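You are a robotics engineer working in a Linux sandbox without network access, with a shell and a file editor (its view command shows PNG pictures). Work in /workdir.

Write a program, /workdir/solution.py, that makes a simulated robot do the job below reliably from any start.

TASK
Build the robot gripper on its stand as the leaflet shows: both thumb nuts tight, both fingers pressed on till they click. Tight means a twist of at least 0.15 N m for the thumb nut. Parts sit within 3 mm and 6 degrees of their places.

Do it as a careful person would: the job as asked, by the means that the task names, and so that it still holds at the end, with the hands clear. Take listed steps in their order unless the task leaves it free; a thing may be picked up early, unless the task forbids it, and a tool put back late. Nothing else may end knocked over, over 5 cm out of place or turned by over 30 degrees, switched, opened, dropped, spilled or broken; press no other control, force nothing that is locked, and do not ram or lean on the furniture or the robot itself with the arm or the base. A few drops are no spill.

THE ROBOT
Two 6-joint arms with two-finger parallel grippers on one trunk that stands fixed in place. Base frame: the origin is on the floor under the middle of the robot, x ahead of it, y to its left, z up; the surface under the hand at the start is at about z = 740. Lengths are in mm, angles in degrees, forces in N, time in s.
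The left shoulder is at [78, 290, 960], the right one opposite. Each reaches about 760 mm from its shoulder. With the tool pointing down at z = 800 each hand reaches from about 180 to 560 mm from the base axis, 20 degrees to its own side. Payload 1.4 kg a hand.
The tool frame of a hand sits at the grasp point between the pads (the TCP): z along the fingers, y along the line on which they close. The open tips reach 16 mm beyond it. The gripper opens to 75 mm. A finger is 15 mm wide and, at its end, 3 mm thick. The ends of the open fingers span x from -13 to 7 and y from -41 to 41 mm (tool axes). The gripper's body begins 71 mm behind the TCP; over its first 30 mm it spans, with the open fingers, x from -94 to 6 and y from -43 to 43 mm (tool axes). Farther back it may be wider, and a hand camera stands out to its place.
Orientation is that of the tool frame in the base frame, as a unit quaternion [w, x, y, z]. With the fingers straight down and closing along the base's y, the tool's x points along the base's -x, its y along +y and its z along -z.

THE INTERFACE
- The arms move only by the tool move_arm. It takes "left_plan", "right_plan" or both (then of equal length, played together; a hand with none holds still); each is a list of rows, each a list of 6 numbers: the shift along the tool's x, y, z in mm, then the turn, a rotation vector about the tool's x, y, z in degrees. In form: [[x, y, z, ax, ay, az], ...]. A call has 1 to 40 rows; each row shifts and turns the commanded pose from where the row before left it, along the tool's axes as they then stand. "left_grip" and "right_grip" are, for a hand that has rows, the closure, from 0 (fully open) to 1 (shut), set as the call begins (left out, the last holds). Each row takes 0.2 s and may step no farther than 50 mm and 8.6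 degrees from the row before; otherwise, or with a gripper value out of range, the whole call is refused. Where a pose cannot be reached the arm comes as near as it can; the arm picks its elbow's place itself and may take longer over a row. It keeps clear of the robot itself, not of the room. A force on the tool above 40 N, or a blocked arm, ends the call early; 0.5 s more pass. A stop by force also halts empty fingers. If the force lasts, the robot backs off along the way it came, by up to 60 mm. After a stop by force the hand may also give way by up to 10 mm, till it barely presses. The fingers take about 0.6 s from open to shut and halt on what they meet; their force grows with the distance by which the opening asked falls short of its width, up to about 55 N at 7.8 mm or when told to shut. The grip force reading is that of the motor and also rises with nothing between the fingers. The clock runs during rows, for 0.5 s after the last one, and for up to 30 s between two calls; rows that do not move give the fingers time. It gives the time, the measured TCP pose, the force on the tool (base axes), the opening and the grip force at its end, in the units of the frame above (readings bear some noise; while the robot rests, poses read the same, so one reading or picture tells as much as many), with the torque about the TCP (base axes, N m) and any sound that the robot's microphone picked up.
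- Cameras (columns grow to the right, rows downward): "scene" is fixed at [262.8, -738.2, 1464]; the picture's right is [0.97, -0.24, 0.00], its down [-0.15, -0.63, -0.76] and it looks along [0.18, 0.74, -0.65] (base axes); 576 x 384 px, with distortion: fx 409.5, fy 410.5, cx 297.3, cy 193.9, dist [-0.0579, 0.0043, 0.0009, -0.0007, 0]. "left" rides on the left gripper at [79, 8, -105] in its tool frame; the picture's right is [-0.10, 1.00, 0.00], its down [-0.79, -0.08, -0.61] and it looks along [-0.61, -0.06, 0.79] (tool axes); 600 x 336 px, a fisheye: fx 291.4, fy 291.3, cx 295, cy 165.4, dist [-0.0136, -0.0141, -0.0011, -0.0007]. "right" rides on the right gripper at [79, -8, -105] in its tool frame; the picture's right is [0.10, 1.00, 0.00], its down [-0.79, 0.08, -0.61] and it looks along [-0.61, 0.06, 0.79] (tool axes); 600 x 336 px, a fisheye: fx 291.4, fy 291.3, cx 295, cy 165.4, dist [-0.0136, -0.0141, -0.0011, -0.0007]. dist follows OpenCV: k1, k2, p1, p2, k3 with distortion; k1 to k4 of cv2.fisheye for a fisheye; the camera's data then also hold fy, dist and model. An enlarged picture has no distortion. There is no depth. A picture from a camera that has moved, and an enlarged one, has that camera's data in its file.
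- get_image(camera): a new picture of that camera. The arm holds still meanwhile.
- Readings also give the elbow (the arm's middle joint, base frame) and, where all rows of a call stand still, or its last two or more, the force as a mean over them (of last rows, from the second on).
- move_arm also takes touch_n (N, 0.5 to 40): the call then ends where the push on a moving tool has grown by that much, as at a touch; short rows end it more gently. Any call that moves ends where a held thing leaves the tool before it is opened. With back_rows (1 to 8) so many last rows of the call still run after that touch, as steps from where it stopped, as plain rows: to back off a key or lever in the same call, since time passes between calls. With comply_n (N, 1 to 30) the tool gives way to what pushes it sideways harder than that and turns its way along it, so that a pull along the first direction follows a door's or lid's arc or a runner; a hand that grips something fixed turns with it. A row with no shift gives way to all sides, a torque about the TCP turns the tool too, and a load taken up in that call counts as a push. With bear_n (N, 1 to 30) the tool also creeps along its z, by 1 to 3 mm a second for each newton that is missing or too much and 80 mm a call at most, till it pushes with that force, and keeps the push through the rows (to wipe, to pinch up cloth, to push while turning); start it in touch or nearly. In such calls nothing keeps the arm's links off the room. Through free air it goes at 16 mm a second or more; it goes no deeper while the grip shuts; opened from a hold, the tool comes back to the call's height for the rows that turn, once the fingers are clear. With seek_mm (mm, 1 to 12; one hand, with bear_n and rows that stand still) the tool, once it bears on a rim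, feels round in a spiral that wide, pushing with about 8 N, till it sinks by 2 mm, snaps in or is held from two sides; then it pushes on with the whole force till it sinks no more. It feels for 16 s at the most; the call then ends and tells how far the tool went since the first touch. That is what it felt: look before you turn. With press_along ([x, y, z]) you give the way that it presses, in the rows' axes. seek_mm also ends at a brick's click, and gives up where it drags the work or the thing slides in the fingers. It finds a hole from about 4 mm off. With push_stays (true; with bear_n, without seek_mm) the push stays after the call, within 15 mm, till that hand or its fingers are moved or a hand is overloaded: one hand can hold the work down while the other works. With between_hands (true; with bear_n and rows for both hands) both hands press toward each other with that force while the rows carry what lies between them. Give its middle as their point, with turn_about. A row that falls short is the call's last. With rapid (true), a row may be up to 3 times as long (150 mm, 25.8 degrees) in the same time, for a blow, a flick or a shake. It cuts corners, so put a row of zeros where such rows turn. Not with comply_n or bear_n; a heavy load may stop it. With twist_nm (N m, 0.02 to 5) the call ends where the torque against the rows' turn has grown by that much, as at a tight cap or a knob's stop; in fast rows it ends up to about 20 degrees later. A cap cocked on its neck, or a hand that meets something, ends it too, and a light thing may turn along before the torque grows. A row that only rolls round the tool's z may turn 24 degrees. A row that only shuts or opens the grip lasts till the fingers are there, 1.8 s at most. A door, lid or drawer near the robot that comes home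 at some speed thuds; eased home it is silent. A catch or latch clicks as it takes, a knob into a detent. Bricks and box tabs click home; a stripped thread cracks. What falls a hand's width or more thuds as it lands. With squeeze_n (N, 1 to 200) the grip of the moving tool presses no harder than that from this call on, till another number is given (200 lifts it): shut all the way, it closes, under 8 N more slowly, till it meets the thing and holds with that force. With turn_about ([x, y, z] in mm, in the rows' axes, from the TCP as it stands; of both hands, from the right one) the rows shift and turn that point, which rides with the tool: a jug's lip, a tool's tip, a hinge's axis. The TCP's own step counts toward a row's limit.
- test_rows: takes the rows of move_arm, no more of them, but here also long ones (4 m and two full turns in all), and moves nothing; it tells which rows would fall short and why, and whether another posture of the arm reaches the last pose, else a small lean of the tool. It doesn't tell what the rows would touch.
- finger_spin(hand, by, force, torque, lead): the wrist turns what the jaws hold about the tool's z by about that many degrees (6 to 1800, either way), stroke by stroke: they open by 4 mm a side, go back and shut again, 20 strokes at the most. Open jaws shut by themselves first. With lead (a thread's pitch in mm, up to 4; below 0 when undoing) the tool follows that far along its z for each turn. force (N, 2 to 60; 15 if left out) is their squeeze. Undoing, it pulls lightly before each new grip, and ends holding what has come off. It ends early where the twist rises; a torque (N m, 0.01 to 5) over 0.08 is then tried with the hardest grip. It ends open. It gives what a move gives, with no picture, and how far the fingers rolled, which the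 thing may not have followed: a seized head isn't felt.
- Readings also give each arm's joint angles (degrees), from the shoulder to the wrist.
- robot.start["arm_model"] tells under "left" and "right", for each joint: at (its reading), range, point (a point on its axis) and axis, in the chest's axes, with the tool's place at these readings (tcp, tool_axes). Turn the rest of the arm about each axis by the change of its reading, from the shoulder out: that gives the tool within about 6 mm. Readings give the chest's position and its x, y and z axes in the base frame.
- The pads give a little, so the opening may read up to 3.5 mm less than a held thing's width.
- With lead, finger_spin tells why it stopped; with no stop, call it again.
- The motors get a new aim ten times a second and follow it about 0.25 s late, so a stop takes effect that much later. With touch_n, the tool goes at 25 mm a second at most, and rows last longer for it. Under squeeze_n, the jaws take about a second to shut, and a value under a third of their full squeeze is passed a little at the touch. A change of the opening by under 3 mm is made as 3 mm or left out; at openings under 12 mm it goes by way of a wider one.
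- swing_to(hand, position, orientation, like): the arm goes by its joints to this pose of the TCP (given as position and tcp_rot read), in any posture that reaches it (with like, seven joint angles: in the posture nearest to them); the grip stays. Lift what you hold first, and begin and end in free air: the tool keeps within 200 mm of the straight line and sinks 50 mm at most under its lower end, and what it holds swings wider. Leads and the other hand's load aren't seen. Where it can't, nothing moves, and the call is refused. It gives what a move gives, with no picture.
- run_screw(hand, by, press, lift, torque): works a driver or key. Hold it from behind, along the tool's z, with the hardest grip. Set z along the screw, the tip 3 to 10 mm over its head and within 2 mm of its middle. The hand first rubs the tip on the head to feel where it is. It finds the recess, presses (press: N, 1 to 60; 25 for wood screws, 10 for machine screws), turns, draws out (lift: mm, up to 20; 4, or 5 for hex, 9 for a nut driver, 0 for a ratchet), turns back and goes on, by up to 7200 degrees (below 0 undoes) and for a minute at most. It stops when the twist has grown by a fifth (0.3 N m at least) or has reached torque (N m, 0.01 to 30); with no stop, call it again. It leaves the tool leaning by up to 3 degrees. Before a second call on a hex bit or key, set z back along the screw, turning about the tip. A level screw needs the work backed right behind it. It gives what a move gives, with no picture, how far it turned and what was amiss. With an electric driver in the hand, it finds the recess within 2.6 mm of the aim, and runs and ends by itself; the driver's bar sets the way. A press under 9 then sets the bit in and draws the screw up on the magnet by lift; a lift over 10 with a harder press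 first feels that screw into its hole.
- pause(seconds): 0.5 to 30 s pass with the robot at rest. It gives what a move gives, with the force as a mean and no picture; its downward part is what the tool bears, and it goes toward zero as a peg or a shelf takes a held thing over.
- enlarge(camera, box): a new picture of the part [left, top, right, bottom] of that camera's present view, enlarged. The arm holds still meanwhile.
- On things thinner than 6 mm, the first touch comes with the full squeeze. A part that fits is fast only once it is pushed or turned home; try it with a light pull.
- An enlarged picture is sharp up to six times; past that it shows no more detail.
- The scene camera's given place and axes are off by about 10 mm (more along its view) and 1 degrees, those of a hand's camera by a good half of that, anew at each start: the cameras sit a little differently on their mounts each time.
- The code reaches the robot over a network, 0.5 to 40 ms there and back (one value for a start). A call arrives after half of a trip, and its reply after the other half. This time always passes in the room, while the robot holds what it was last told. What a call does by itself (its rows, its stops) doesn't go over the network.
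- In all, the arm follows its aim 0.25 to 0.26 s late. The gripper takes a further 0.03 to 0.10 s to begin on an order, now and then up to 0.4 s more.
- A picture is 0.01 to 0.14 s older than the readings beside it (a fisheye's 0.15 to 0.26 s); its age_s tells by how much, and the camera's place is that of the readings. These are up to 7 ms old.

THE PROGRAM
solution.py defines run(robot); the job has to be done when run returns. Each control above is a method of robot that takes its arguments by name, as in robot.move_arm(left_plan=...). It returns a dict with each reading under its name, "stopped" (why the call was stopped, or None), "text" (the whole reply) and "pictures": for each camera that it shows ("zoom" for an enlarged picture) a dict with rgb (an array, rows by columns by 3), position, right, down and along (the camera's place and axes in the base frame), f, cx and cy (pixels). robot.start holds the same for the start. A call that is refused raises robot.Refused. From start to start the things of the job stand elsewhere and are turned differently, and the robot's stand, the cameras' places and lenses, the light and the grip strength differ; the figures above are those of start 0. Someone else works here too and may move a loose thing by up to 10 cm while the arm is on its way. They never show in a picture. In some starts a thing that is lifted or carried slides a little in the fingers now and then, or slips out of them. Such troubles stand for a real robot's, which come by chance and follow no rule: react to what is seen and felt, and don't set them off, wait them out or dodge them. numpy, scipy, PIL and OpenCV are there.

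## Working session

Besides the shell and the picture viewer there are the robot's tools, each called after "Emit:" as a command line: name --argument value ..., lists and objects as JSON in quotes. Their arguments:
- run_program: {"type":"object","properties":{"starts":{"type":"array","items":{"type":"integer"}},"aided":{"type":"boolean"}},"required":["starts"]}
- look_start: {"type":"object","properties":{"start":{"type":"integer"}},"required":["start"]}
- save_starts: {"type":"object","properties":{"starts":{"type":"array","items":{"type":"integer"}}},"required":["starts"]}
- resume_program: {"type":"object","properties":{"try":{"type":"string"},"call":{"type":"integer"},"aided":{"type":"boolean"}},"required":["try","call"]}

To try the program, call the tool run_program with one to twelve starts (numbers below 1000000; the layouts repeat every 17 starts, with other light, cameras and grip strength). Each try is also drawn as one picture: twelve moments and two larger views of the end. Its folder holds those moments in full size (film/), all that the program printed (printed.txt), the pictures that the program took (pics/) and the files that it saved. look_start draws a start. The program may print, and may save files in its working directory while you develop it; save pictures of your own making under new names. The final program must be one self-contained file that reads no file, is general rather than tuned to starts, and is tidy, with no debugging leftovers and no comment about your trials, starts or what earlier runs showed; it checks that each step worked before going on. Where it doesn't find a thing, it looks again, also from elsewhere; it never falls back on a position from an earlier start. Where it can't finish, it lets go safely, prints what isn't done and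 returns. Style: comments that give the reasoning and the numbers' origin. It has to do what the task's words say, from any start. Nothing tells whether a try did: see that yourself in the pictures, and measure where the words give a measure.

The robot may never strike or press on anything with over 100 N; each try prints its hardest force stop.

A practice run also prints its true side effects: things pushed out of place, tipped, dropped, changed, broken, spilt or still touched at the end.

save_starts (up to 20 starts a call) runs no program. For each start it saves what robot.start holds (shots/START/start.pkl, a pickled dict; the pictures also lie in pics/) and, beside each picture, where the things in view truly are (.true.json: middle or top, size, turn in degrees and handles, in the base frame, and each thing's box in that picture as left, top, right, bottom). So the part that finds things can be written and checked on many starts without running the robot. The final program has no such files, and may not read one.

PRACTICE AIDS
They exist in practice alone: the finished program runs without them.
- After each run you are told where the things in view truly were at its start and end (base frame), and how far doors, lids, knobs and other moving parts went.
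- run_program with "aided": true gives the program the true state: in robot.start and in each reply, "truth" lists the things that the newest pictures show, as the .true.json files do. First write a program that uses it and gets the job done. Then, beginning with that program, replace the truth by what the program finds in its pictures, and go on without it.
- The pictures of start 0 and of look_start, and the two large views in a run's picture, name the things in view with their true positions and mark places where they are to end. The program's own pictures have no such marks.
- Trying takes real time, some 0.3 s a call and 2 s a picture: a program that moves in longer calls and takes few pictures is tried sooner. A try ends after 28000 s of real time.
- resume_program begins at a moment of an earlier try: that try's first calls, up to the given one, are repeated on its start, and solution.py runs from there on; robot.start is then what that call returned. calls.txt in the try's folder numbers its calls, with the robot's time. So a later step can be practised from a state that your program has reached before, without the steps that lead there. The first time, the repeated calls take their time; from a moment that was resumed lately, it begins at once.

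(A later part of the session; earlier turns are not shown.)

```bash
cd /workdir && cat src/j_work.py
```

```text
from i_grasp import *


# ----------------------------------------------------------------------------------------------
# Taking parts up and setting them down.
# ----------------------------------------------------------------------------------------------

SQUEEZE = 35  # N: holds the heaviest part at any lean, and is far from crushing any
SLIDES = np.array(list(product(np.arange(-21, 22, 1.5), [0], np.arange(-12, 25, 1.5))))  # as far as the jaws still hold
RIVAL_ODDS = 1.2  # the wrong way round gets a fifth of the right one's evidence, but for a pad up to all of it


class Handler(Planner):
    def __init__(self, robot):
        super().__init__(robot)
        self.last_seen = None  # where a part went missing
        self.fallen = set()  # the kinds of which one has gone missing, and may lie any way up since

    def locate(self, arm, thing, reach, spread, rivals=()):
        """Correct a part's pose by a close picture. Halts if the part is gone, or lies as a rival pose has it."""
        model, found = thing.model, []
        picture = arm.picture(thing.middle(), model.radius + reach + 6)
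        hiders, back, weight = self.hiders(picture, [thing]), inv(picture.pose), np.array(spread[:3]) ** -2.0
        for W in [thing.pose, *rivals]:
            middle = apply(back @ W, model.middle)
            change, _ = best_shift(picture, [(model, back @ W)], reach * picture.f / middle[2], hiders, coarse=4)
            # Of the places on that line of sight, take the one that the spread makes likeliest.
            ray, to_eye = (picture.pose[:3, :3] @ v for v in (apply(change, middle), -middle))
            slid = to_eye - ray * (ray @ (weight * to_eye)) / (ray @ (weight * ray))
            W, result = settle(picture, model, shift(*slid) @ W, hiders, spread, (14, 7, 3))
            found.append((*judge(picture, model, back @ W, hiders, result), W))
        k = np.argmax([f[0] / (RIVAL_ODDS if k else 1) for k, f in enumerate(found)])
        known, (_, likely, W) = [thing.pose, *rivals][k], found[k]
        LOG(' locate', k, [round(f[0]) for f in found], likely, delta_of(inv(known) @ W))  # dev
        KEEP('locate ' + thing.kind.name, picture, [(model, back @ W)] + hiders)  # dev
        if likely < (0.33 if model.radius > 60 else 0.2):  # a long part that has slid aside still matches in places
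            self.lose(thing, "the %s is not where it was")
        # The picture gives the part against the hand, so the arm is corrected rather than the table's height.
        arm.chain = arm.chain.moved(shift(0, 0, (apply(known, model.middle) - apply(W, model.middle))[2]))
        thing.pose = self.level(thing, known, W)
        if k:
            raise Halt("the %s lies the other way round" % thing.kind.name)

    def rivals(self, thing):
        """The poses that a part's own may be mistaken for: end for end. Only one that has fallen may be
        upside down or, if it is a pad, which is nearly as wide as it is long, turned by a quarter."""
        kind, found = thing.kind, []
        foot = apply(thing.pose, kind.model.skin())[:, 2].min()
        for angle, half in product(range(0, 360, 90 if kind is PAD else 180), (0, 180)):
            flipped = thing.pose[:3, :3] @ rot_z(half) @ rot_x(angle)
            rest = max(kind.rests, key=lambda rest: rest[2, :3] @ flipped[2])
            if rest[2, :3] @ flipped[2] > 0.97 and (angle + half > 0 if kind.period == 360 else angle and kind in self.fallen):
                W = pose(rot_z(heading(pose(flipped) @ inv(rest)))) @ rest
                found.append(shift(*(thing.middle() - apply(W, kind.model.middle))[:2], foot) @ W)
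        return found

    def grip(self, thing, h, site):
        """Shut the jaws on a part. It is looked at on the way down and again between the jaws, as it may have
        been moved. Gives the poses in the tool's frame that it may have if the jaws have not squared it."""
        arm, true_hold, width, skew = site.arm, site.holds.tools[h], site.holds.widths[h], site.skewed[site.checked[h][0]]
        part, tool, opening = site.choice(h)
        hold, closing = inv(thing.pose) @ tool, (inv(thing.pose) @ part @ true_hold)[:3, 1]
        self.travel(arm, arm.chain.joints(tool @ shift(0, 0, -STANDOFF)), opening, rest=0)
        arm.find_aim()
        self.locate(arm, thing, 10, [4, 4, 2, 0.7, 0.7, 5], self.rivals(thing))
        arm.glide(thing.pose @ hold, 16, rest=2)
        for attempt in range(3):
            if arm.lost_aim:
                raise Halt("the %s hand met something" % arm.side)
            self.locate(arm, thing, 5, [2, 2, 1.2, 0.5, 0.5, 3])
            now, goal = arm.tool(), thing.pose @ hold
            miss = delta_of(inv(now) @ goal)
            LOG(' at grip', miss)  # dev
            if miss[2] > 10:
                raise Halt("the %s hand has landed on something" % arm.side)
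            if attempt == 2 or (np.abs(miss) < [2, 1.3, 2, 4, 6, 4]).all():
                break
            arm.nudge(now[:3, 3], (miss.reshape(2, 3) @ now[:3, :3].T).ravel(), np.repeat([0.7, 2.0], 3))
        arm.wait(6, opening=0, squeeze_n=SQUEEZE)
        LOG(' shut', arm.width, width, arm.reply[arm.side + '_grasp_force'])  # dev
        if not width - 4.7 < arm.width < width + 2.3 + skew / 4:
            arm.wait(2, opening)
            self.lose(thing, "the jaws missed the %s, and may have upset it")
        # The jaws have centred the part, and squared it with their faces unless friction has kept it askew.
        found = inv(arm.tool()) @ thing.pose
        twist = np.cross(found[:3, :3] @ closing, Y)
        twist *= np.degrees(np.arcsin(norm(twist))) / max(norm(twist), 1e-9)
        ways = [about(PINCH, np.r_[0, 0, 0, share * twist]) @ found for share in np.linspace(1, 0, 1 + int(np.ceil(skew / 12)))]
        square, *askew = (shift(0, -apply(G @ hold, PINCH)[1], 0) @ G for G in ways)
        arm.held, arm.span, self.fresh_grip = (thing, square), width, True
        return askew

    def fetch(self, thing, h, site):
        """Take a part up."""
        askew = self.grip(thing, h, site)
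        self.lift(site.arm, 28)
        site.arm.forget_fix()
        self.weigh_up(site.arm, askew)

    def lift(self, arm, height):
        """Raise a hand straight up, as far toward a height as it can go."""
        for up in np.linspace(height, 0, 5)[:-1]:
            if arm.margin(arm.chain.joints(shift(0, 0, up) @ arm.tool())) > 1:
                return arm.glide(shift(0, 0, up) @ arm.tool(), 9, rest=2)

    def level(self, thing, known, W):
        """A measured pose, with the height and the lean of a known one. A round part that stands upright
        keeps its heading, too."""
        round_one = not thing.kind.period and abs(known[2, 2]) > 0.9
        level = pose(rot_z(0 if round_one else heading(W @ inv(known)))) @ known
        return shift(*(apply(W, thing.model.middle) - apply(level, thing.model.middle)) * [1, 1, 0]) @ level

    def nearest_turn(self, kind, A, B):
        """Of the turns that leave a part as it is, the one that brings B nearest to A."""
        M = A[:2, :3] @ B[:2, :3].T
        angle = np.degrees(np.arctan2(M[1, 0] - M[0, 1], M[0, 0] + M[1, 1]))
        return pose(rot_z(angle - wrap(angle, kind.period) if kind.period else angle))

    def weigh_up(self, arm, others=()):
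        """Measure how a part sits in the jaws. It can have slid along them and swung about their axis."""
        self.check_hold(arm)
        thing, G = arm.held
        model = thing.model
        picture = arm.picture(apply(arm.tool() @ G, model.middle), model.radius + 20)
        hiders, eye = self.hiders(picture, [thing]), inv(arm.mount())

        def fitted(guess):
            result = fit([(picture, model, hiders)], lambda v: [eye @ about(PINCH, v) @ guess], [1.3, 0.8, 1.3, 2, 2, 2])
            guess = about(PINCH, result.values) @ guess
            return (*judge(picture, model, eye @ guess, hiders, result), guess)

        near, far = [], []
        for guess in (G, *others):
            change, _ = best_shift(picture, [(model, eye @ guess)], 3 * picture.f / 140, hiders, coarse=4)
            moved = apply(inv(eye) @ change @ eye @ guess, model.middle) - apply(guess, model.middle)
            near += [fitted(guess), fitted(shift(*moved * [1, 0, 1]) @ guess)]
        for swing in range(-48, 49, 4):
            guess = about(PINCH, [0, 0, 0, 0, swing, 0]) @ G
            slide, score = best_slide(picture, model, eye @ guess, SLIDES @ eye[:3, :3].T, hiders)
            slide = slide @ eye[:3, :3]
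            far.append((score, 1 + (norm(slide) / 30) ** 2 + (swing / 40) ** 2, shift(*slide) @ guess))
        far = [(odds, *fitted(guess)) for _, odds, guess in sorted(far, key=lambda f: -f[0] / f[1])[:4]]
        # One view tells little about depth and swing, least of all of a pad, which shows only its outline.
        # So a part counts as slipped only if that explains the picture clearly better.
        evidence, likely, best = max(near, key=lambda f: f[0])
        slipped = [f for f in far if f[1] > f[0] * evidence and f[2] > likely * (1.35 if thing.kind is PAD else 1.1)]
        if slipped:
            _, _, likely, best = max(slipped, key=lambda f: f[1] / f[0])
        LOG(' in hand', likely, delta_of(shift(*-PINCH) @ best @ inv(G) @ shift(*PINCH)), arm.width, 'slipped' * bool(slipped))  # dev
        KEEP('hand ' + thing.kind.name, picture, [(model, eye @ best)] + hiders)  # dev
        if likely > 0.24:
            arm.held = thing, best

    def check_hold(self, arm):
        """Jaws that have shut further than the part's width allows have lost it."""
        if arm.width < arm.span - min(5, 0.85 * arm.span):
            thing, G = arm.held
            thing.pose, arm.held = arm.tool() @ G, None
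            self.lose(thing, "the %s slipped from the jaws")

    def lose(self, thing, why):
        """Take a part off the map; it has to be looked for before the work goes on."""
        self.things = [t for t in self.things if t is not thing]
        self.last_seen = thing.middle()
        self.fallen.add(thing.kind)
        raise Halt(why % thing.kind.name)

    def retreat(self, arm):
        """Draw an open hand away, upward or backward, whichever leaves more air."""
        start, ways = arm.tool(), []
        for share in (0.0, 0.5, 1.0):
            way = unit(share * -start[:3, 2] + (1 - share) * Z)
            for length in (60, 40, 20):
                line = [shift(*way * s) @ start for s in np.linspace(0, length, 6)[1:]]
                if arm.margin(arm.chain.joints(line[-1])) > 1:
                    gaps = [self.hand_gap(T, arm.width) for T in line]
                    ways.append((min(min(gaps), 5) + 0.05 * gaps[-1], line[-1]))
                    break
        if ways:
            arm.glide(max(ways, key=lambda w: w[0])[1], 14, rest=1)

    def set_down(self, arm, part, opening):
        """Put the part in hand on the table and let go."""
        thing = arm.held[0]
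        self.travel(arm, arm.chain.joints(shift(0, 0, 28) @ part @ inv(arm.held[1])), rest=0)
        self.weigh_up(arm)
        tool = part @ inv(arm.held[1])
        tool = shift(0, 0, max(0.0, self.table + 1 - apply(tool, hand_corners(opening))[:, 2].min())) @ tool
        # 2 mm more than the arm's model asks for makes sure that it touches; the arm gives way.
        arm.glide(shift(0, 0, -2) @ tool, 9, free=False)
        self.check_hold(arm)
        arm.relax()
        arm.wait(2, opening)
        arm.held, thing.pose = None, part
        self.retreat(arm)

    def put_away(self, arm):
        """Lower a part that fits no plan onto a free spot, as nearly at rest as the hand can get it.
        It settles as it will, so it has to be looked for afterwards."""
        (thing, G), opening, ways = arm.held, min(arm.span + 14, OPEN), []
        for spot, angle, slant in product(self.free_spots(thing), range(0, 360, 30), range(-60, 61, 10)):
            T = pose(rot_z(angle) @ rot_y(180 + slant))
            foot = apply(T @ G, thing.model.corners)[:, 2].min()
            fall = max(0.0, foot + 2.5 - apply(T, hand_corners(opening))[:, 2].min())
            T = shift(*spot - [*apply(T @ G, thing.model.middle)[:2], foot - fall]) @ T
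            askew = min(norm(rest[2, :3] - (T @ G)[2, :3]) for rest in thing.kind.rests)
            if self.inland(apply(T @ G, thing.model.corners)).min() > 10:
                ways.append((6 * askew + fall / 4 + (slant / 45) ** 2 + norm(spot - arm.tool()[:3, 3]) / 300, T))
        for _, T in sorted(ways, key=lambda way: way[0]):
            q = arm.chain.joints(np.array([T, shift(0, 0, 30) @ T]))
            if (arm.margin(q).min() > 5 and self.link_gap(arm, q[0]) > 8 and self.hand_gap(T, opening, floor=False) > 5
                    and self.part_gap(thing.model, T @ G, floor=False) > 8):
                self.set_down(arm, T @ G, opening)
                self.lose(thing, "the %s had to be put down")
        raise Stuck("there is no place to put the %s down" % thing.kind.name)


# ----------------------------------------------------------------------------------------------
# Fitting parts. The hand's own camera and the other hand's watch the part and its seat from two
# sides, which takes the arm's errors out and gives the depth that one camera lacks.
# ----------------------------------------------------------------------------------------------

GATE = 3.3, 6.5  # a part is lined up between these heights over its lead-in


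class Fitter(Handler):
    pictures = ()  # the newest ones of the assembly

    def assembly(self, skip=()):
        return [t for t in self.things if (t.built or t is self.stand) and t not in skip]

    def sees(self, arm, point):
        """Whether a point lies in the part of a camera's view that its jaws leave free."""
        x, y, z = apply(inv(arm.camera()), point)
        return abs(x) < 0.5 * z and -0.45 * z < y < 0.03 * z and z < 480

    def post_watcher(self, arm, tools, thing, part, anew=False):
        """Put the other hand where its camera sees a part at its rim, across the working camera's view;
        anew: from another side than it does now."""
        watcher = arm.twin
        skin = thing.model.skin()
        marks = apply(part, np.vstack([self.random.choice(points, 30) for points in (skin[skin[:, 2] < 10], skin)]))
        focus, busy = marks[:30].mean(0), [arm.chain.joints(T) for T in tools]
        q, eyes = self.viewpoints(watcher, focus, (200, 460), (12, 50), aside=(-20, 20), above=(4, 22), count=8000)
        if self.sees(watcher, focus):
            q, eyes = np.vstack([q, watcher.joints()]), np.vstack([eyes, watcher.camera()[:3, 3]])
        across = unit(focus - eyes) @ unit(focus - (tools[0] @ arm.mount())[:3, 3])
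        costs = 5 * across ** 2 + norm(focus - eyes) / 150 + 0.3 * self.effort(watcher, q)
        costs += 12 * anew * np.maximum(unit(focus - eyes) @ unit(focus - watcher.camera()[:3, 3]) - 0.6, 0)
        balls, radii = arm_balls(arm, busy[0])[np.r_[2:9, -2, -1], None], BALL_RADII[np.r_[2:9, -2, -1], None]
< truncated lines 251-327 >
...     start = {t: guesses.get(t, self.where(t)) for t in [thing] + group}
        steady = [t for t in self.assembly([thing]) if t.kind not in LOOSE]
        owners = list(product(range(len(arms)), [thing] + group[-1:] + steady))
        terms = [(self.pictures[k], t.model, self.hiders(self.pictures[k], [t])) for k, t in owners]
        stack = {t: s.nominal(self) for s, t in self.placed.items() if t.kind in STACKED}
        # What may be off, and by about how much: each arm, the part, the loose parts under it, each stacked part.
        spread = [([0.7] * 3 + [0.1] * 3) if arm.fixed else ([2.5] * 3 + [0.4] * 3) for arm in arms]
        spread += [slip * np.array([1.5, 0.5, 1.5, 1, 2, 1] if holder else [1, 1, 1, 2, 2, 2]), [1.2, 0.6, 0.3, 2, 1, 1.5]]
        spread += [[0.4, 0.4, 0.3]] * len(stack)
        tool, n = holder and holder.tool(), len(arms)

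        def changes(v):
            *fixes, own, lower = v[:6 * n + 12].reshape(-1, 6)
            fixes = [about(centre, six) for six in fixes]
            moved = {t: W @ pose(rot_z(a), (x, y, 0)) for (t, W), (x, y, a) in zip(stack.items(), v[6 * n + 12:].reshape(-1, 3))}
            moved.update({t: start[group[0]] @ delta(lower) @ inv(start[group[0]]) @ start[t] for t in group})
            if holder:
                moved[thing] = fixes[arms.index(holder)] @ tool @ about(PINCH, own) @ inv(tool) @ start[thing]
            else:
                moved[thing] = about(apply(start[thing], thing.model.middle), own) @ start[thing]
            return fixes, moved

        def places(v):
            fixes, moved = changes(v)
            backs = [inv(fix @ picture.pose) for fix, picture in zip(fixes, self.pictures)]
            return [backs[k] @ moved.get(t, t.pose) for k, t in owners]

        result = fit(terms, places, np.concatenate(spread), (16, 8, 3), 6.0)
        # Each view counts by the root of its size, as it is the small far one that tells the depth.
        own = [(count, share, likeness(*term[:2], T, term[2])[0]) for (_, t), term, T, count, share
               in zip(owners, terms, places(result.values), result.counts, result.shares) if t in start]
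        score = sum(np.sqrt(count) * max(share * tinted - 0.15, 0) for count, share, tinted in own)
        LOG('  observe %.1f' % score if to_beat < 0 else '  resought %.1f/%.1f' % (score, to_beat), ['%s:%d/%.2f' % (t.kind.name[:4] if t.kind else 'stand', c, s) for (_, t), c, s in zip(owners, result.counts, result.shares) if c > 25 or t is thing], result.values[6 * n:6 * n + 6 + 6 * bool(group)].round(1), result.values[-3:].round(1))  # dev
        if score > to_beat:
            fixes, moved = changes(result.values)
            for k, picture in enumerate(self.pictures): KEEP('observe ' + thing.kind.name, picture, [(t.model, T) for (j, t), T in zip(owners, places(result.values)) if j == k] + self.hiders(picture, [t for _, t in owners]))  # dev
            for picture, arm, fix in zip(self.pictures, arms, fixes):
                arm.chain, arm.fixed = arm.chain.moved(fix), True
                picture.pose = arm.camera()
            for t, W in moved.items():
                t.pose = W
            if holder:
                holder.held = thing, inv(holder.tool()) @ thing.pose
        return score, min([share for count, share, _ in own if count > 15], default=1.0)

    def best_guess(self, thing, guesses):
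        """Of some poses of a part, the one that the newest pictures bear out best after a fit, and how well."""
        terms = [(picture, thing.model, self.hiders(picture, [thing])) for picture in self.pictures]
        found = []
        for W in guesses:
            seen = lambda v: [inv(picture.pose) @ about(apply(W, thing.model.middle), v) @ W for picture in self.pictures]
            result = fit(terms, seen, [1.2, 1.2, 1.2, 2.5, 2.5, 2.5], (10, 5, 3))
            tinted = [likeness(picture, thing.model, T, hiders)[0] for (picture, _, hiders), T in zip(terms, seen(result.values))]
            score = np.dot(result.counts, np.multiply(result.shares, tinted)) / (sum(result.counts) + 10)
            found.append((self.pictures[0].pose @ seen(result.values)[0], score))
        LOG('  guesses', [f[1] for f in found])  # dev
        return max(enumerate(found), key=lambda f: f[1][1] * (1.15 if f[0] == 0 else 1))[1]

    def offset(self, thing, step):
        """The seat, turned as the part is, and the part's miss: shift of its foot and turn, in base axes."""
        W, seat = self.where(thing), step.seat(self)
        seat = seat @ self.nearest_turn(thing.kind, inv(seat) @ W, np.eye(4))
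        return seat, np.r_[W[:3, 3] - seat[:3, 3], turn_of(W[:3, :3] @ seat[:3, :3].T)]

    def line_up(self, arm, cameras, step, aside):
        """Bring the part in hand to the gate, shifted aside by a little. From there it is dipped in by the
        shoulder alone, as other joints would first have to cross their dead bands. The gate lies on the
        arc that passes through the middle of the lead-in, 1 mm under the rim."""
        thing = arm.held[0]
        length = max(np.abs(thing.model.corners[:, :2]).max(), 1)
        tolerance = np.array([0.4 * step.play] * 2 + [1.2] + [min(1.0, 35 / length)] * 2
                             + [np.degrees(0.4 * step.play / length) if thing.kind.period else 2])
        seen, nudges, entry = False, 0, step.rim - 1
        for attempt in range(24):
            seat, miss = self.offset(thing, step)
            point = seat[:3, 3] + miss[:3]
            arc = arm.chain.jacobian(arm.joints(), point)[:3, 1]
            miss[:3] -= aside + entry * seat[:3, 2] + arc / arc[2] * np.clip(miss[2] - entry, *GATE)
            LOG('  gate', miss)  # dev
            if norm(miss[:3]) > 6 or norm(miss[3:]) > 5:
                arm.glide(about(point, -miss + [0, 0, 1.5, 0, 0, 0]) @ arm.tool(), 12, rest=1)
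                arm.relax()
                seen = False
            elif not seen:
                self.observe(cameras, thing, step)
                seen = True
            elif (np.abs(miss) < (1.2 + 0.06 * attempt) * tolerance).all() or not arm.nudge(point, -miss, tolerance):
                if nudges < 1:
                    return
                seen, nudges = False, -2
            else:
                nudges += 1
            self.check_hold(arm)
        if norm(miss[:2]) > step.play + 1.5:
            raise Halt("something keeps the %s from lining up" % thing.kind.name)

    def dip(self, arm, step):
        """Lower the part in hand from the gate to just past its rim. Tells whether it went that far."""
        thing, q = arm.held[0], arm.joints()
        seat, miss = self.offset(thing, step)
        fall, height = arm.chain.jacobian(q, seat[:3, 3] + miss[:3])[2, 1], max(step.rim - 5.5, -2)
        arm.follow(q + np.outer([0.4, 0.7, 1], [0, (height - miss[2]) / fall, 0, 0, 0, 0]), free=False)
        self.check_hold(arm)
        LOG('  dip to', height, self.offset(thing, step)[1], arm.force)  # dev
        return self.offset(thing, step)[1][2] < height + 3

    def wriggle(self, arm, step):
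        """Rubber sticks on a bevel under a straight push, and slides once it is rubbed. So keep the push up and
        roll the hand to and fro, but only till the part has passed its rim. Tells whether it has."""
        aim, passed = arm.aim, False
        for roll in np.outer([6, -6, 8, -8, 5, -5], np.eye(6)[5]):
            if not passed and arm.margin(arm.joints() + 1.3 * roll) > 0:
                if not arm.send([aim + roll] * 2):
                    return False
                passed = self.offset(arm.held[0], step)[1][2] < step.rim - 2.8
                LOG('  wriggle', roll[5], self.offset(arm.held[0], step)[1][2])  # dev
        return arm.send([aim] * 2) and passed

    def sink(self, arm, step, height):
        """Lower the part in hand straight toward a height over its seat. Gives the height that it reached."""
        thing = arm.held[0]
        arm.follow(arm.straight(self.offset(thing, step)[0] @ shift(0, 0, height) @ inv(arm.held[1])), free=False)
        self.check_hold(arm)
        LOG('  sink to', height, self.offset(thing, step)[1], arm.force)  # dev
        return self.offset(thing, step)[1][2]

    def press(self, arm, cameras, step):
        """Push the part in hand home: a finger till it snaps, any other part till it is down."""
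        thing, seat = arm.held[0], step.seat(self)
        point = apply(seat, step.socket)
        for force in (14, 20, 26, 32) if step.click else (6, 12):
            if arm.snapped if step.click else self.offset(thing, step)[1][2] < 1.0:
                break
            arm.wait(1, squeeze_n=200)
            arm.push(point, -force * Z)
            arm.relax(2)
            self.check_hold(arm)
            self.observe(cameras, thing, step)
            LOG('  pressed', force, arm.snapped, self.offset(thing, step)[1])  # dev
            if arm.lost_aim:
                arm.find_aim()

    def slide(self, step, finger):
        """How far a finger, and with it its rack, lies from its place along the rack's channel, as a shift."""
        along = self.stand.pose[:3, 0]
        return along * (along @ (apply(self.where(finger), step.socket) - apply(step.nominal(self), step.socket)))

    def slide_back(self, arm, cameras, step):
        """A rack slides easily in its channel. Move it back to its place by the finger in hand."""
        thing = arm.held[0]
        for excess in (1.1, 1.4, 1.8, 2.2):  # the play between the parts takes up some of each move
            miss = self.slide(step, thing)
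            LOG('  rack off by', miss)  # dev
            if norm(miss) < 1.0:
                break
            before = self.where(thing)
            arm.glide(shift(*-miss * min(excess, 1 + 2 / norm(miss))) @ arm.tool(), 3, free=False)
            arm.relax()
            for lower in self.under(step):
                lower.pose = shift(*unit(miss) * (unit(miss) @ (self.where(thing) - before)[:3, 3])) @ lower.pose
            self.observe(cameras, thing, step)

    def insert(self, arm, cameras, step, drop, tries):
        """Line the part in hand up and lower it, till it is as far in as a hand takes it. Gives the least
        height reached. It goes in stages, as the arm presses the harder the farther its aim lies beyond a stop."""
        thing, aside, lowest = arm.held[0], np.zeros(3), np.inf
        for _ in range(tries):
            self.line_up(arm, cameras, step, aside)
            stages = sorted({max(drop - 2, step.rim - 11), drop - 2}, reverse=True)
            for stage in stages if self.dip(arm, step) or thing.kind not in CAPS or self.wriggle(arm, step) else ():
                if self.sink(arm, step, stage) > stage + 3.5:
                    break
            self.observe(cameras, thing, step)
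            LOG(' down', self.offset(thing, step)[1])  # dev
            if drop == 0 and self.offset(thing, step)[1][2] < step.past(drop):
                self.press(arm, cameras, step)
            seat, miss = self.offset(thing, step)
            lowest = min(lowest, miss[2])
            if lowest < step.home(drop):
                return lowest
            # Where it has stuck tells on which side it caught.
            aside = np.clip(aside - 0.4 * (miss[:3] - miss[2] * seat[:3, 2]) * [1, 1, 0], -0.6, 0.6)
            arm.find_aim()
            self.lift(arm, step.rim + 5 - miss[2])
        self.lift(arm, 8)
        return lowest

    def fit_part(self, arm, step, part, opening):
        """Put the part in hand into its seat, let go, and see whether it sits."""
        thing = arm.held[0]
        over = lambda height: shift(0, 0, height) @ part @ inv(arm.held[1])
        watch = lambda anew=False: self.post_watcher(arm, [over(step.rim + 3), over(step.clear + 6)], thing,
                                                     shift(0, 0, step.rim + 3) @ part, anew)
        watcher = watch()
        self.travel(arm, arm.chain.joints(over(step.clear + 6)), rest=0)
        cameras = [arm] + (watcher if watcher and self.sees(watcher[0], part[:3, 3]) else watch())
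        arm.find_aim()
        self.weigh_up(arm)
        self.observe(cameras, thing, step, 1.5)
        arm.snapped, drop = False, step.drop(inv(arm.held[1]), arm.span)
        lowest = self.insert(arm, cameras, step, drop, 3)
        if lowest >= step.home(drop):
            cameras = [arm] + watch(anew=True)
            lowest = min(lowest, self.insert(arm, cameras, step, drop, 4))
        if lowest >= step.home(drop):
            if thing.kind is PAD and PAD in self.fallen and lowest > step.rim - 1.3:
                # Its ends look much alike, and this one doesn't even go over the finger's bevel.
                arm.held = thing, arm.held[1] @ about(PAD.model.middle, np.r_[0, 0, 0, 180 * X])
            raise Halt("the %s won't go in" % thing.kind.name)
        if step.click:
            if not arm.snapped and not self.holds_fast(arm, cameras, step):
                raise Halt("the finger hasn't clicked")
            self.slide_back(arm, cameras, step)
        arm.relax()
        arm.wait(2, opening)
        seat, miss = self.offset(thing, step)
        arm.held, thing.pose = None, shift(*miss[:2], 0) @ seat
        self.retreat(arm)
        self.check_seat(cameras, thing, step, miss[2])

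    def holds_fast(self, arm, cameras, step):
        """Try a light pull on the part in hand."""
        arm.push(apply(step.seat(self), step.socket), 4 * Z)
        arm.relax(2)
        self.observe(cameras, arm.held[0], step)
        return self.offset(arm.held[0], step)[1][2] < 0.8

    def check_seat(self, cameras, thing, step, height, least=0.12):
        """See whether a part that was let go at a height has got to its seat. If it hasn't by a second
        look from elsewhere either, it counts as loose again."""
        start = thing.pose
        # The task allows 3 mm and 6 degrees; two cameras measure to about 0.5 mm and 1 degree.
        for second, limit in enumerate((2.2, 2.5)):
            if second:
                thing.pose = start
                cameras = self.watch_with_both(thing)
            self.observe(cameras, thing, step, 1.5)
            guesses = [shift(0, 0, up) @ thing.pose for up in np.arange(0, max(height, 0) + 1.5, 3)]
            thing.pose, score = self.best_guess(thing, guesses)
            seat, miss = self.offset(thing, step)
            LOG('SEATED', thing.kind.name, miss, score)  # dev
            if score >= least and norm(miss[:3]) < limit + (len(cameras) < 2) and norm(miss[3:]) < 5.5:
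                thing.built, self.placed[step] = True, thing
                # Whichever of its equal turns it has, the next part goes on as the leaflet shows.
                thing.pose = shift(*miss[:2], 0) @ (step.seat(self) if thing.kind.period else seat) @ pose(rot_z(miss[5]))
                return
        if score < least:
            self.lose(thing, "the %s is not to be seen in its seat")
        raise Halt("the %s doesn't sit right" % thing.kind.name)
```

```bash
cd /workdir && sed -n 248,330p src/j_work.py
```

```text
        costs = 5 * across ** 2 + norm(focus - eyes) / 150 + 0.3 * self.effort(watcher, q)
        costs += 12 * anew * np.maximum(unit(focus - eyes) @ unit(focus - watcher.camera()[:3, 3]) - 0.6, 0)
        balls, radii = arm_balls(arm, busy[0])[np.r_[2:9, -2, -1], None], BALL_RADII[np.r_[2:9, -2, -1], None]

        def hidden(tool):
            """The share of the marks that the working arm, the watcher's own jaws or things would hide."""
            eye = (tool @ watcher.mount())[:3, 3]
            rays = marks - eye
            share = np.clip(((balls - eye) * rays).sum(-1) / (rays * rays).sum(-1), 0, 1)
            lost = (norm(eye + share[..., None] * rays - balls) < radii).any(0)
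            for hand, T in ((arm, tools[0]), (watcher, tool)):
                lost |= hand_model(round(hand.width)).hit(apply(inv(T), eye), rays @ T[:3, :3])[0] < 0.99
            return (lost | self.hidden(eye, marks)).mean()

        apart = np.min([self.arms_gap(watcher, q, b) for b in busy], 0) > 40
        upward = watcher.chain.tool(q)[:, 2]
        apart &= (upward[:, :3] @ hand_corners(OPEN).T).min(1) + upward[:, 3] > self.table + 45
        picks = np.flatnonzero(apart)[np.argsort(costs[apart])[:200]]
        costs = np.array([costs[k] + 9 * hidden(watcher.chain.tool(q[k])) for k in picks])
        watcher.forget_fix()
        found = self.go_first(watcher, q[picks], costs)
        LOG(' watcher', found, len(q), len(picks), norm(focus - watcher.camera()[:3, 3]), hidden(watcher.tool()), unit(focus - watcher.camera()[:3, 3]) @ unit(focus - (tools[0] @ arm.mount())[:3, 3]))  # dev
        return [watcher] if found else []

    def watch_with_both(self, thing, below=0):
        """Point both cameras at a part of the assembly, or at a spot below it, from different sides."""
        target = thing.middle() - below * Z
        first = min(self.arms, key=lambda arm: norm(target - arm.chain.foot))
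        first.forget_fix()
        if not self.look_at(first, target, 60, (230, 330), (25, 55)):
            raise Halt("no view of the %s" % thing.kind.name)
        return [first] + self.post_watcher(first, [first.tool()], thing, shift(0, 0, -below) @ thing.pose)

    def under(self, step):
        """The parts that rock and slide together under a step's part, from the lowest up."""
        return self.under(step.on) + [self.placed[step.on]] if step.on and step.on.kind in LOOSE else []

    def observe(self, arms, thing, step, slip=1.0, margin=12):
        """Fit the assembly and a part to a picture from each of the arms. This corrects the arms for the
        time being, the part's pose (in the jaws, if it is held), and that of the loose parts under it.
        slip scales how far the part may have moved."""
        rim, group = apply(step.seat(self), [0, 0, step.rim]), self.under(step)
        reach = np.vstack([apply(self.where(thing), thing.model.corners), rim - 15, rim + 15]
                          + [t.middle() for t in group[1:]])
        centre = (reach.min(0) + reach.max(0)) / 2
        self.pictures = [arm.picture(centre, norm(reach - centre).max() + margin) for arm in arms]
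        for picture in self.pictures:
            if not picture.arm.fixed:
                back = inv(picture.pose)
                solids = [(t.model, back @ t.pose) for t in self.assembly([thing])]
                change, _ = best_shift(picture, solids, 7 * picture.f / norm(apply(back, centre)),
                                       self.hiders(picture, self.assembly([thing])), coarse=4)
                picture.arm.chain = picture.arm.chain.moved(shift(*centre - apply(picture.pose @ change @ back, centre)))
                picture.pose = picture.arm.camera()
        guesses = self.seek(group + [thing], 5, [2, 0, -2, -4]) if group and thing.built else {}
        score, weakest = self.refit(thing, group, centre, slip, guesses)
        if weakest < 0.4:
            together = group + [thing] if thing.built else group
            guesses = {**self.seek([thing], 12, [0]), **self.seek(together, 5, [0, -4, 4, -8, 8], range(-16, 17, 8))}
            self.refit(thing, group, centre, slip, guesses, 1.1 * score)

    def where(self, thing):
        holder = self.holder(thing)
        return holder.tool() @ holder.held[1] if holder else thing.pose

    def seek(self, things, reach, leans, slides=(0,)):
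        """New poses for things that have moved together by more than a fit can follow: up to reach mm,
        after a lean about the first one's x axis and a slide along it."""
        views, found = [(picture, self.hiders(picture, things)) for picture in self.pictures], []
        for angle, slide in product(leans, slides) if things else ():
            rock = self.where(things[0]) @ pose(rot_x(angle), slide * X) @ inv(self.where(things[0]))
            moved, score = best_place(views, [(t.model, rock @ self.where(t)) for t in things], reach)
            found.append((score - 0.003 * abs(slide), {t: shift(*moved) @ rock @ self.where(t) for t in things}))
        return max(found, key=lambda f: f[0], default=(0, {}))[1]

    def refit(self, thing, group, centre, slip, guesses, to_beat=-1.0):
        """The fit for observe(), from the known poses or from guesses. It is adopted if its score beats
        a number. Gives that score, and the worst share of matched edge points of a part in view."""
        arms, holder = [picture.arm for picture in self.pictures], self.holder(thing)
        start = {t: guesses.get(t, self.where(t)) for t in [thing] + group}
        steady = [t for t in self.assembly([thing]) if t.kind not in LOOSE]
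        owners = list(product(range(len(arms)), [thing] + group[-1:] + steady))
        terms = [(self.pictures[k], t.model, self.hiders(self.pictures[k], [t])) for k, t in owners]
```

```bash
cd /workdir && cat src/i_grasp.py
```

```text
from h_find import *


# ----------------------------------------------------------------------------------------------
# Choosing grips: which arm takes a part how, and whether it has to set it down on the way.
# ----------------------------------------------------------------------------------------------

STANDOFF = 55.0  # the hand stops this far short of a part, to look at it
REGRASP = 7.0  # what setting a part down and taking it anew costs, on the scale of the grips' costs
# Turns of a hand out of true that the closing jaws make good: one jaw raised, more lean, another heading.
SKEWS = np.array(list(product((0, -8, 8, -16, 16), (0, -3.3, 3.3), (0, -10, 10, -20, 20, -28, 28, -36, 36, -44, 44))), float)
LOOSE = RACK, FINGER, PAD, MAST, CAMERA  # these have play in their seats, and give way to a light touch
STACKED = MOTOR, SHELL, DECK, COVER  # these lie flat, but the later steps push them about by some 0.6 mm
CAPS = PAD, CAMERA  # these slip over the tip of a tall part, which a push would rock


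class Stuck(Halt):
    """There is no way on from here that the planner knows."""


class Holds:
    """Ways to hold a part: for each the tool's pose in the part's frame, the width and a cost."""

    def __init__(self, found, taken=False):
        self.found = found
        self.tools, self.widths, self.costs = (np.array(v, float) for v in zip(*found))
        self.corners = np.array([hand_corners(w + 10) for w in self.widths])
        self.taken = np.arange(len(found)) >= len(found) - taken  # the last one may be the grip that a hand has now


def own_depth(model, T, width):
    """How far a hand at T, in a part's frame, keeps off that part; its body has to keep 4 mm more."""
    inside = apply(inv(T), model.skin())
    return min(hand_depth(inside, width).min(), BODY_BULK.depth(inside).min() - 4)


@lru_cache(maxsize=None)
def holds_of(kind):
    found = []
    for axis, width, point, cost in kind.grips:
        for y in (axis, -axis):
            for angle in range(0, 360, 10):
                z = turn(angle * y) @ np.roll(axis, 1)
                R = np.c_[np.cross(y, z), y, z]
                T = pose(R, point - R @ PINCH)
                found.append((T, width, cost))
                # Where the part lies too low for that, the jaws take less of it and keep 2.5 mm off the table.
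                # Of the thin cover that leaves very little.
                for rest in kind.rests:
                    rise = 2.5 - apply(rest @ T, hand_corners(width))[:, 2].min()
                    if 0.7 < rise < 9 and abs(rest[2, :3] @ y) < 0.1 and rest[2, :3] @ z < -0.5:
                        found.append((shift(*rise * rest[2, :3]) @ T, width, cost + 0.2 * rise + 4 * (kind is COVER)))
    # The jaws have to close on the right place even if the hand comes 2 mm too far.
    return Holds([(T, width, cost) for T, width, cost in found if own_depth(kind.model, T @ shift(0, 0, 2), width) > -0.6])


def skewed(tools, widths, skews):
    """Rows of tool poses, each row turned about the jaws' tips by one of the skews. The higher jaw keeps its height."""
    tips = tools @ np.r_[PINCH, 1]
    tips[..., 2] -= np.abs(np.sin(np.radians(skews[:, :1]))) * widths / 2
    facing = spin(2, np.degrees(np.arctan2(-tools[..., 0, 1], tools[..., 1, 1])))
    roll, pitch, yaw = (spin(k, skews[:, k, None]) for k in range(3))
    R = facing @ yaw @ roll @ pitch @ np.swapaxes(facing, -1, -2) @ tools[..., :3, :3]
    return poses(R, tips[..., :3] - R @ PINCH)


class Site:
    """A pose at which an arm is to take or leave a part, with a cost for each hold. The costs come
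    from the reach alone at first; check() adds what the surroundings allow."""

    def __init__(self, room, arm, thing, holds, W, extra=0.0, step=None, skews=SKEWS[:1]):
        self.room, self.arm, self.thing, self.holds, self.step = room, arm, thing, holds, step
        self.parts, self.checked = np.tile(W @ thing.kind.turns, (len(skews), 1, 1)), {}
        skews = np.repeat(skews, len(thing.kind.turns), 0)
        self.skewed = np.hypot(skews[:, 0], skews[:, 2])
        self.tools = self.parts[:, None] @ holds.tools
        if skews.any():
            self.tools = skewed(self.tools, holds.widths, skews)
        floor = (holds.corners @ self.tools[..., 2, :3, None])[..., 0].min(-1) + self.tools[..., 2, 3] - room.table
        rise = np.clip(2.2 - floor, 0, 3.0 * skews.any())
        self.tools[..., 2, 3] += rise
        floor += rise
        usable = (self.tools[..., 2, 2] < -0.15) & (floor > np.where(holds.taken, -10, 1.8))
        tools = self.tools[usable]
        raised, backed = shift(0, 0, step.clear + 8 if step else 30) @ tools, tools @ shift(0, 0, -STANDOFF)
        q = [arm.chain.joints(T) for T in ([tools, raised] if step else [tools, raised, backed])]
        margin = np.min([arm.margin(angles) for angles in q], 0)
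        margin += 2.5 * np.broadcast_to(holds.taken, usable.shape)[usable]
        leaning = np.degrees(np.arccos(np.clip(-tools[:, 2, 2], -1, 1)))
        # The camera sees best from 20 to 60 degrees above a part; from straight above the jaws hide its foot.
        view = np.degrees(np.arcsin(unit(tools[:, :3, :3] @ (arm.mount()[:3, 3] - PINCH))[:, 2]))
        cost = (leaning / 45) ** 2 + (np.maximum(16 - margin, 0) / 7) ** 2 + np.maximum(4 - floor[usable], 0) / 2
        cost += np.maximum(np.abs(view - 40) - 22, 0) / (7 if step else 25) + np.maximum(5 - view, 0) / 4
        if step:
            # A nearly stretched arm makes poor small moves.
            cost += (np.maximum(arm.chain.crank + 32 - q[0][:, 2], 0) / 7) ** 2
            cost += (np.maximum(view - 60, 0) / 8) ** 2 * (thing.kind in CAPS)
        self.table = np.full(usable.shape, np.inf)
        # Under 4 degrees to a joint's limit there is hardly room for corrections, so that is a last resort.
        self.table[usable] = np.where(margin > 2, cost + 15 * (margin < 4), np.inf)
        # The wider a part is, the likelier friction keeps it askew in the jaws. At over 33 degrees they may flick it away.
        skew = self.skewed[:, None]
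        self.table += (skew / 8) ** 1.5 * np.maximum(holds.widths / 18, 1) + 12 * (skew > 33) + rise + extra
        self.costs = self.table.min(0)

    def check(self, h):
        """Settle the cost of a hold, and the best of the part's equal turns for it."""
        room, width, best = self.room, self.holds.widths[h], (np.inf, None, None)
        least = 0.3 if self.holds.taken[h] else 2.0
        for s in np.argsort(self.table[:, h]):
            if self.table[s, h] >= best[0]:
                break
            T = self.tools[s, h]
            if self.step:
                heights = np.arange(self.step.drop(self.holds.tools[h], width), self.step.clear + 8, 15)
                way = [shift(0, 0, up) @ T for up in heights]
            else:
                way = [T, T @ shift(0, 0, -0.4 * STANDOFF), T @ shift(0, 0, -STANDOFF), shift(0, 0, 15) @ T]
            shut = min([room.hand_gap(W, width, [self.thing], floor=False) for W in way[:None if self.step else 1]], default=0.0)
            for spare, dearer in ((12, 0), (7, 0.7)) if self.step else ((22, 0), (11, 1.0)):
                opening, gap = min(width + spare + self.skewed[s] / 2, OPEN), shut
                if self.skewed[s]:
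                    gap = min(gap, own_depth(self.thing.model, inv(self.parts[s]) @ T, opening))
                for W in way:
                    if gap >= least:
                        gap = min(gap, room.hand_gap(W, opening, [self.thing], floor=False))
                cost = self.table[s, h] + dearer + (max(7 - gap, 0) / 3) ** 2
                if gap >= least and cost < best[0] and room.link_gap(self.arm, self.arm.chain.joints(T)) > 8:
                    best = min(best, (cost + self.blind(s, T), s, opening), key=lambda b: b[0])
        self.costs[h], self.checked[h] = best[0], best[1:]

    def blind(self, s, T):
        """The cost of what other things hide of the part from the hand's camera."""
        skin, up = self.thing.model.skin(), shift(0, 0, self.step.rim + 3 if self.step else 0)
        marks = apply(up @ self.parts[s], skin[::len(skin) // 24])
        eyes = [(up @ T @ shift(0, 0, -back) @ self.arm.mount())[:3, 3] for back in ((0,) if self.step else (0, STANDOFF))]
        return 12 * np.mean([self.room.hidden(eye, marks, [self.thing]).mean() ** 2 for eye in eyes])

    def choice(self, h):
        """The part's pose, the tool's pose and the opening for a checked hold."""
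        s, opening = self.checked[h]
        return self.parts[s], self.tools[s, h], opening


class Planner(Finder):
    def __init__(self, robot):
        super().__init__(robot)
        self.placed = {}  # the part that each finished step has put in
        self.shunned = []  # grips that have failed in this step: (arm, tool's pose in the part, whether at the seat)
        self.fresh_grip = False  # whether the grip that a hand has now is yet to fail

    def free_spots(self, thing):
        """The roomiest place in each of five strips of the table, from right to left."""
        spots = []
        for middle in (-280, -130, 0, 130, 280):
            grid = np.array([(x, middle + y, self.table + 8) for x in range(240, 481, 20) for y in range(-60, 61, 20)])
            room = np.min([bulk_of(t.model).depth(apply(inv(t.pose), grid)) - (50 if t is self.stand else 0)
                           for t in self.standing([thing])]
                          + [wall.depth(grid) - 40 for wall in self.walls] + [self.inland(grid) + 20], 0)
            score = np.minimum(room, thing.model.radius + 60) - 0.1 * norm(grid[:, :2] - [340, middle])
            if room[score.argmax()] > 0.3 * thing.model.radius + 15:
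                spots.append(grid[score.argmax()] - [0, 0, 8])
        return spots

    def stopovers(self, thing):
        """Poses in which a part could be set down, with what each costs beyond a plain regrasp."""
        kind, found = thing.kind, []
        for spot in self.free_spots(thing):
            for k, rest in enumerate(kind.rests):
                upright = abs(rest[2, 2]) > 0.99
                for angle in range(0, (kind.period or 1) if upright else 360, 30):
                    W = pose(rot_z(angle)) @ rest
                    W = shift(*spot) @ shift(*-apply(W, kind.model.middle)[:2]) @ W
                    on_table = self.inland(apply(W, kind.model.corners)).min() > 0
                    if on_table and self.part_gap(kind.model, W, [thing], floor=False) > 15:
                        cost = (k > (kind is FINGER)) + 2.0 * (kind is BOARD) + max(300 - spot[0], 0) / 40
                        found.append((W, cost))
        return found

    def plan(self, thing, step=None):
        """The next leg of the cheapest way to bring a part to its seat, or with no step to a free spot:
        (hold, site), where it is to be taken or, if it is in hand, left. Holds like the shunned ones cost more."""
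        holds, holder = holds_of(thing.kind), self.holder(thing)
        if holder:
            holds = Holds(holds.found + [(inv(holder.held[1]), holder.span, 0.0)], taken=True)
        own = np.array([np.where(holds.taken, np.inf, holds.costs)] * 2)

        def site(arm, W, at=None, **more):
            failed = [(thing.kind.turns @ T)[:, None, :3, :3] for one, T, seated in self.shunned
                      if one is arm and seated == bool(at)]
            alike = sum(np.linalg.norm(holds.tools[:, :3, :3] - R, axis=(2, 3)).min(0) < 0.4 for R in failed)
            extra = (REGRASP + 2 if at else 2.5) * alike * ~(holds.taken & self.fresh_grip)
            return Site(self, arm, thing, holds, W, extra, at, **more)

        starts = None if holder else [site(arm, thing.pose) for arm in self.arms]
        cost, sites = np.inf, [[], []]
        if step:
            sites = [[site(arm, step.seat(self), step)] for arm in self.arms]
            cost, path = self.cheapest(holder, starts, sites, np.zeros(1), own)
        if cost > REGRASP + 4:
            stops = self.stopovers(thing)
            sites = [known + [Site(self, arm, thing, holds, *s) for s in stops] for arm, known in zip(self.arms, sites)]
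            final = np.r_[0, np.full(len(stops), np.inf)] if step else np.zeros(len(stops))
            cost, path = self.cheapest(holder, starts, sites, final, own)
            if cost > 2 * REGRASP + 12 and not holder and (thing.kind.period or lean(thing.pose) > 20):
                starts = [site(arm, thing.pose, skews=SKEWS) for arm in self.arms]
                cost, path = self.cheapest(holder, starts, sites, final, own)
        if cost == np.inf:
            raise Stuck("no grip brings the %s to its place" % thing.kind.name)
        LOG('plan', thing, cost, [(s.arm.side[0], 'seat' if s.step else s.choice(h)[0][:2, 3].round(), int(holds.widths[h]), round(180 - lean(s.choice(h)[1])), s.costs[h]) + (('skew', s.skewed[s.checked[h][0]]) if s.skewed[s.checked[h][0]] else ()) for h, s in path])  # dev
        S.path = path  # dev
        return path[0]

    def cheapest(self, holder, starts, sites, final, own):
        """Shortest path over sites and holds. sites lists the same poses for each arm, and final is 0
        for those where the path may end. The sites on the best path are checked until it stands."""
        between = np.array([[site.costs for site in row] for row in sites]).reshape(2, len(final), own.shape[1])
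        for _ in range(3000 if len(final) else 0):
            # With n regrasps left: the cost to come for a part left at each site, and for one in hand.
            onward, ahead = [final], [(between + final[:, None]).min(1)]
            for _ in range(3 if final.max() > 0 else 0):
                onward.append(np.minimum(final, (between + (own + ahead[-1])[:, None]).min((0, 2)) + REGRASP))
                ahead.append((between + onward[-1][:, None]).min(1))
            if holder:
                total = np.full(own.shape, np.inf)
                total[self.arms.index(holder), -1] = ahead[-1][self.arms.index(holder), -1]
            else:
                total = np.array([site.costs for site in starts]) + own + ahead[-1]
            if total.min() == np.inf:
                break
            a, h = np.unravel_index(total.argmin(), total.shape)
            path = [] if holder else [(a, None, h)]
            for n in reversed(range(len(onward))):
                m = (between[a, :, h] + onward[n]).argmin()
                path.append((a, m, h))
                if final[m] == 0:
                    break
                a, h = np.unravel_index((between[:, m] + own + ahead[n - 1]).argmin(), own.shape)
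                path.append((a, m, h))
            legs = [(h, starts[a] if m is None else sites[a][m]) for a, m, h in path]
            if all(h in site.checked for h, site in legs):
                return total.min(), legs
            for (a, m, h), (_, site) in zip(path, legs):
                if h not in site.checked:
                    site.check(h)
                    if m is not None:
                        between[a, m, h] = site.costs[h]
        return np.inf, None

    def easiest_grip(self, thing, W, holds):
        """The best of some holds on a part at W: (cost, hold, site)."""
        best = np.inf, None, None
        for arm in self.arms:
            site = Site(self, arm, thing, holds, W)
            for h in np.argsort(site.costs + holds.costs):
                if site.costs[h] + holds.costs[h] >= best[0]:
                    break
                site.check(h)
                best = min(best, (site.costs[h] + holds.costs[h], h, site), key=lambda b: b[0])
        return best

    def walled_in(self):
        """Loose parts by the stand that the growing gripper would shut off before their turn."""
        found, things, placed = [], self.things, self.placed
        self.things, self.placed = [t for t in things if t.built or not t.kind], dict(placed)
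        for step in (s for s in STEPS if s not in placed):
            near = [t for t in things if t.kind is step.kind and not t.built and norm(t.middle() - self.stand.middle()) < 220]
            found += [t for t in near if t not in found and self.easiest_grip(t, t.pose, holds_of(t.kind))[0] > 6]
            self.placed[step] = Thing(step.kind, step.seat(self))
            self.things.append(self.placed[step])
        self.things, self.placed = things, placed
        return found


# ----------------------------------------------------------------------------------------------
# The leaflet's steps.
# ----------------------------------------------------------------------------------------------

class Step:
    """Put a part at a place in the stand's frame, or in the frame of the part from an earlier step.

    rim: the height over the seat at which the part meets its guide; play: how far off it may be there.
    clear: the height from which it is lowered straight. flush: it is as wide as what it sits on."""

    def __init__(self, kind, place, rim, play, clear=0.0, flush=False, on=None, thread=0.0):
        self.kind, self.place, self.rim, self.play, self.flush, self.on = kind, place, rim, play, flush, on
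        self.clear, self.thread, self.click = max(clear, rim + 10), thread, kind is FINGER
        self.socket = np.array([0, -10.15 * self.click, 0])  # where the part is best pushed

    def seat(self, room):
        return (room.placed[self.on].pose if self.on else room.stand.pose) @ self.place

    def nominal(self, room):
        """The seat, if all that lies under it were exactly in its place."""
        return (self.on.nominal(room) if self.on else room.stand.pose) @ self.place

    def drop(self, hold, width):
        """The part is let go 2 mm under this height, to slide home by itself: a cap, and a flush part
        in jaws that reach below it. 0 for a part that is pushed home."""
        if self.flush:
            return max(0.0, 2.0 - apply(hold, hand_corners(width))[:, 2].min())
        return 4.0 if self.kind in CAPS else 0.0

    def past(self, drop):
        """Under this height a part is in its guide. Two cameras may misjudge a big part's height by 1.5 mm."""
        return max(drop + 1.5, 2.7, self.rim - (3 if self.kind in CAPS else 4))

    def home(self, drop):
        """Under this height the hand has done its part. A finger's click is checked by itself."""
        return self.past(drop) if drop or self.click else min(self.past(drop), 2.5)


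HALF = pose(rot_z(180))
MOTOR_STEP = Step(MOTOR, shift(0, 0, 37.6), 10, 0.5, clear=25)
DECK_STEP = Step(DECK, shift(0, 0, 79.9), 35.4, 1.2, flush=True)
RACK_STEPS = [Step(RACK, T @ shift(-16.5, -17.5, 6), 10.6, 0.6, clear=32, on=DECK_STEP) for T in (np.eye(4), HALF)]
FINGER_STEPS = [Step(FINGER, shift(-5.5, 9.55, 21.5), 12.5, 1.0, on=step) for step in RACK_STEPS]
PAD_STEPS = [Step(PAD, shift(0, 8.46, 43.6), 22.4, 0.7, on=step) for step in FINGER_STEPS]
MAST_STEP = Step(MAST, shift(0, -58, 30.2), 14, 0.7)
STEPS = [MOTOR_STEP,
         Step(CAPACITOR, shift(32, 0, 37.6), 7.8, 0.5, clear=45),
         Step(BOARD, shift(-32, 0, 37.6), 10.7, 0.5, clear=45),
         Step(SHELL, shift(0, 0, 33.9), 3.7, 1.3, clear=92),
         DECK_STEP,
         Step(PINION, shift(0, 0, 48.3), 9.7, 1.0, on=MOTOR_STEP),
         *RACK_STEPS,
         Step(COVER, shift(0, 0, 96.5), 23.4, 1.0, flush=True),
         *[Step(NUT, shift(x, 0, 108.3), 7, 1.0, thread=6.0) for x in STUDS],
         *FINGER_STEPS,
         *PAD_STEPS,
         MAST_STEP,
         Step(CAMERA, shift(0, 0, 51), 9, 1.0, on=MAST_STEP)]
```

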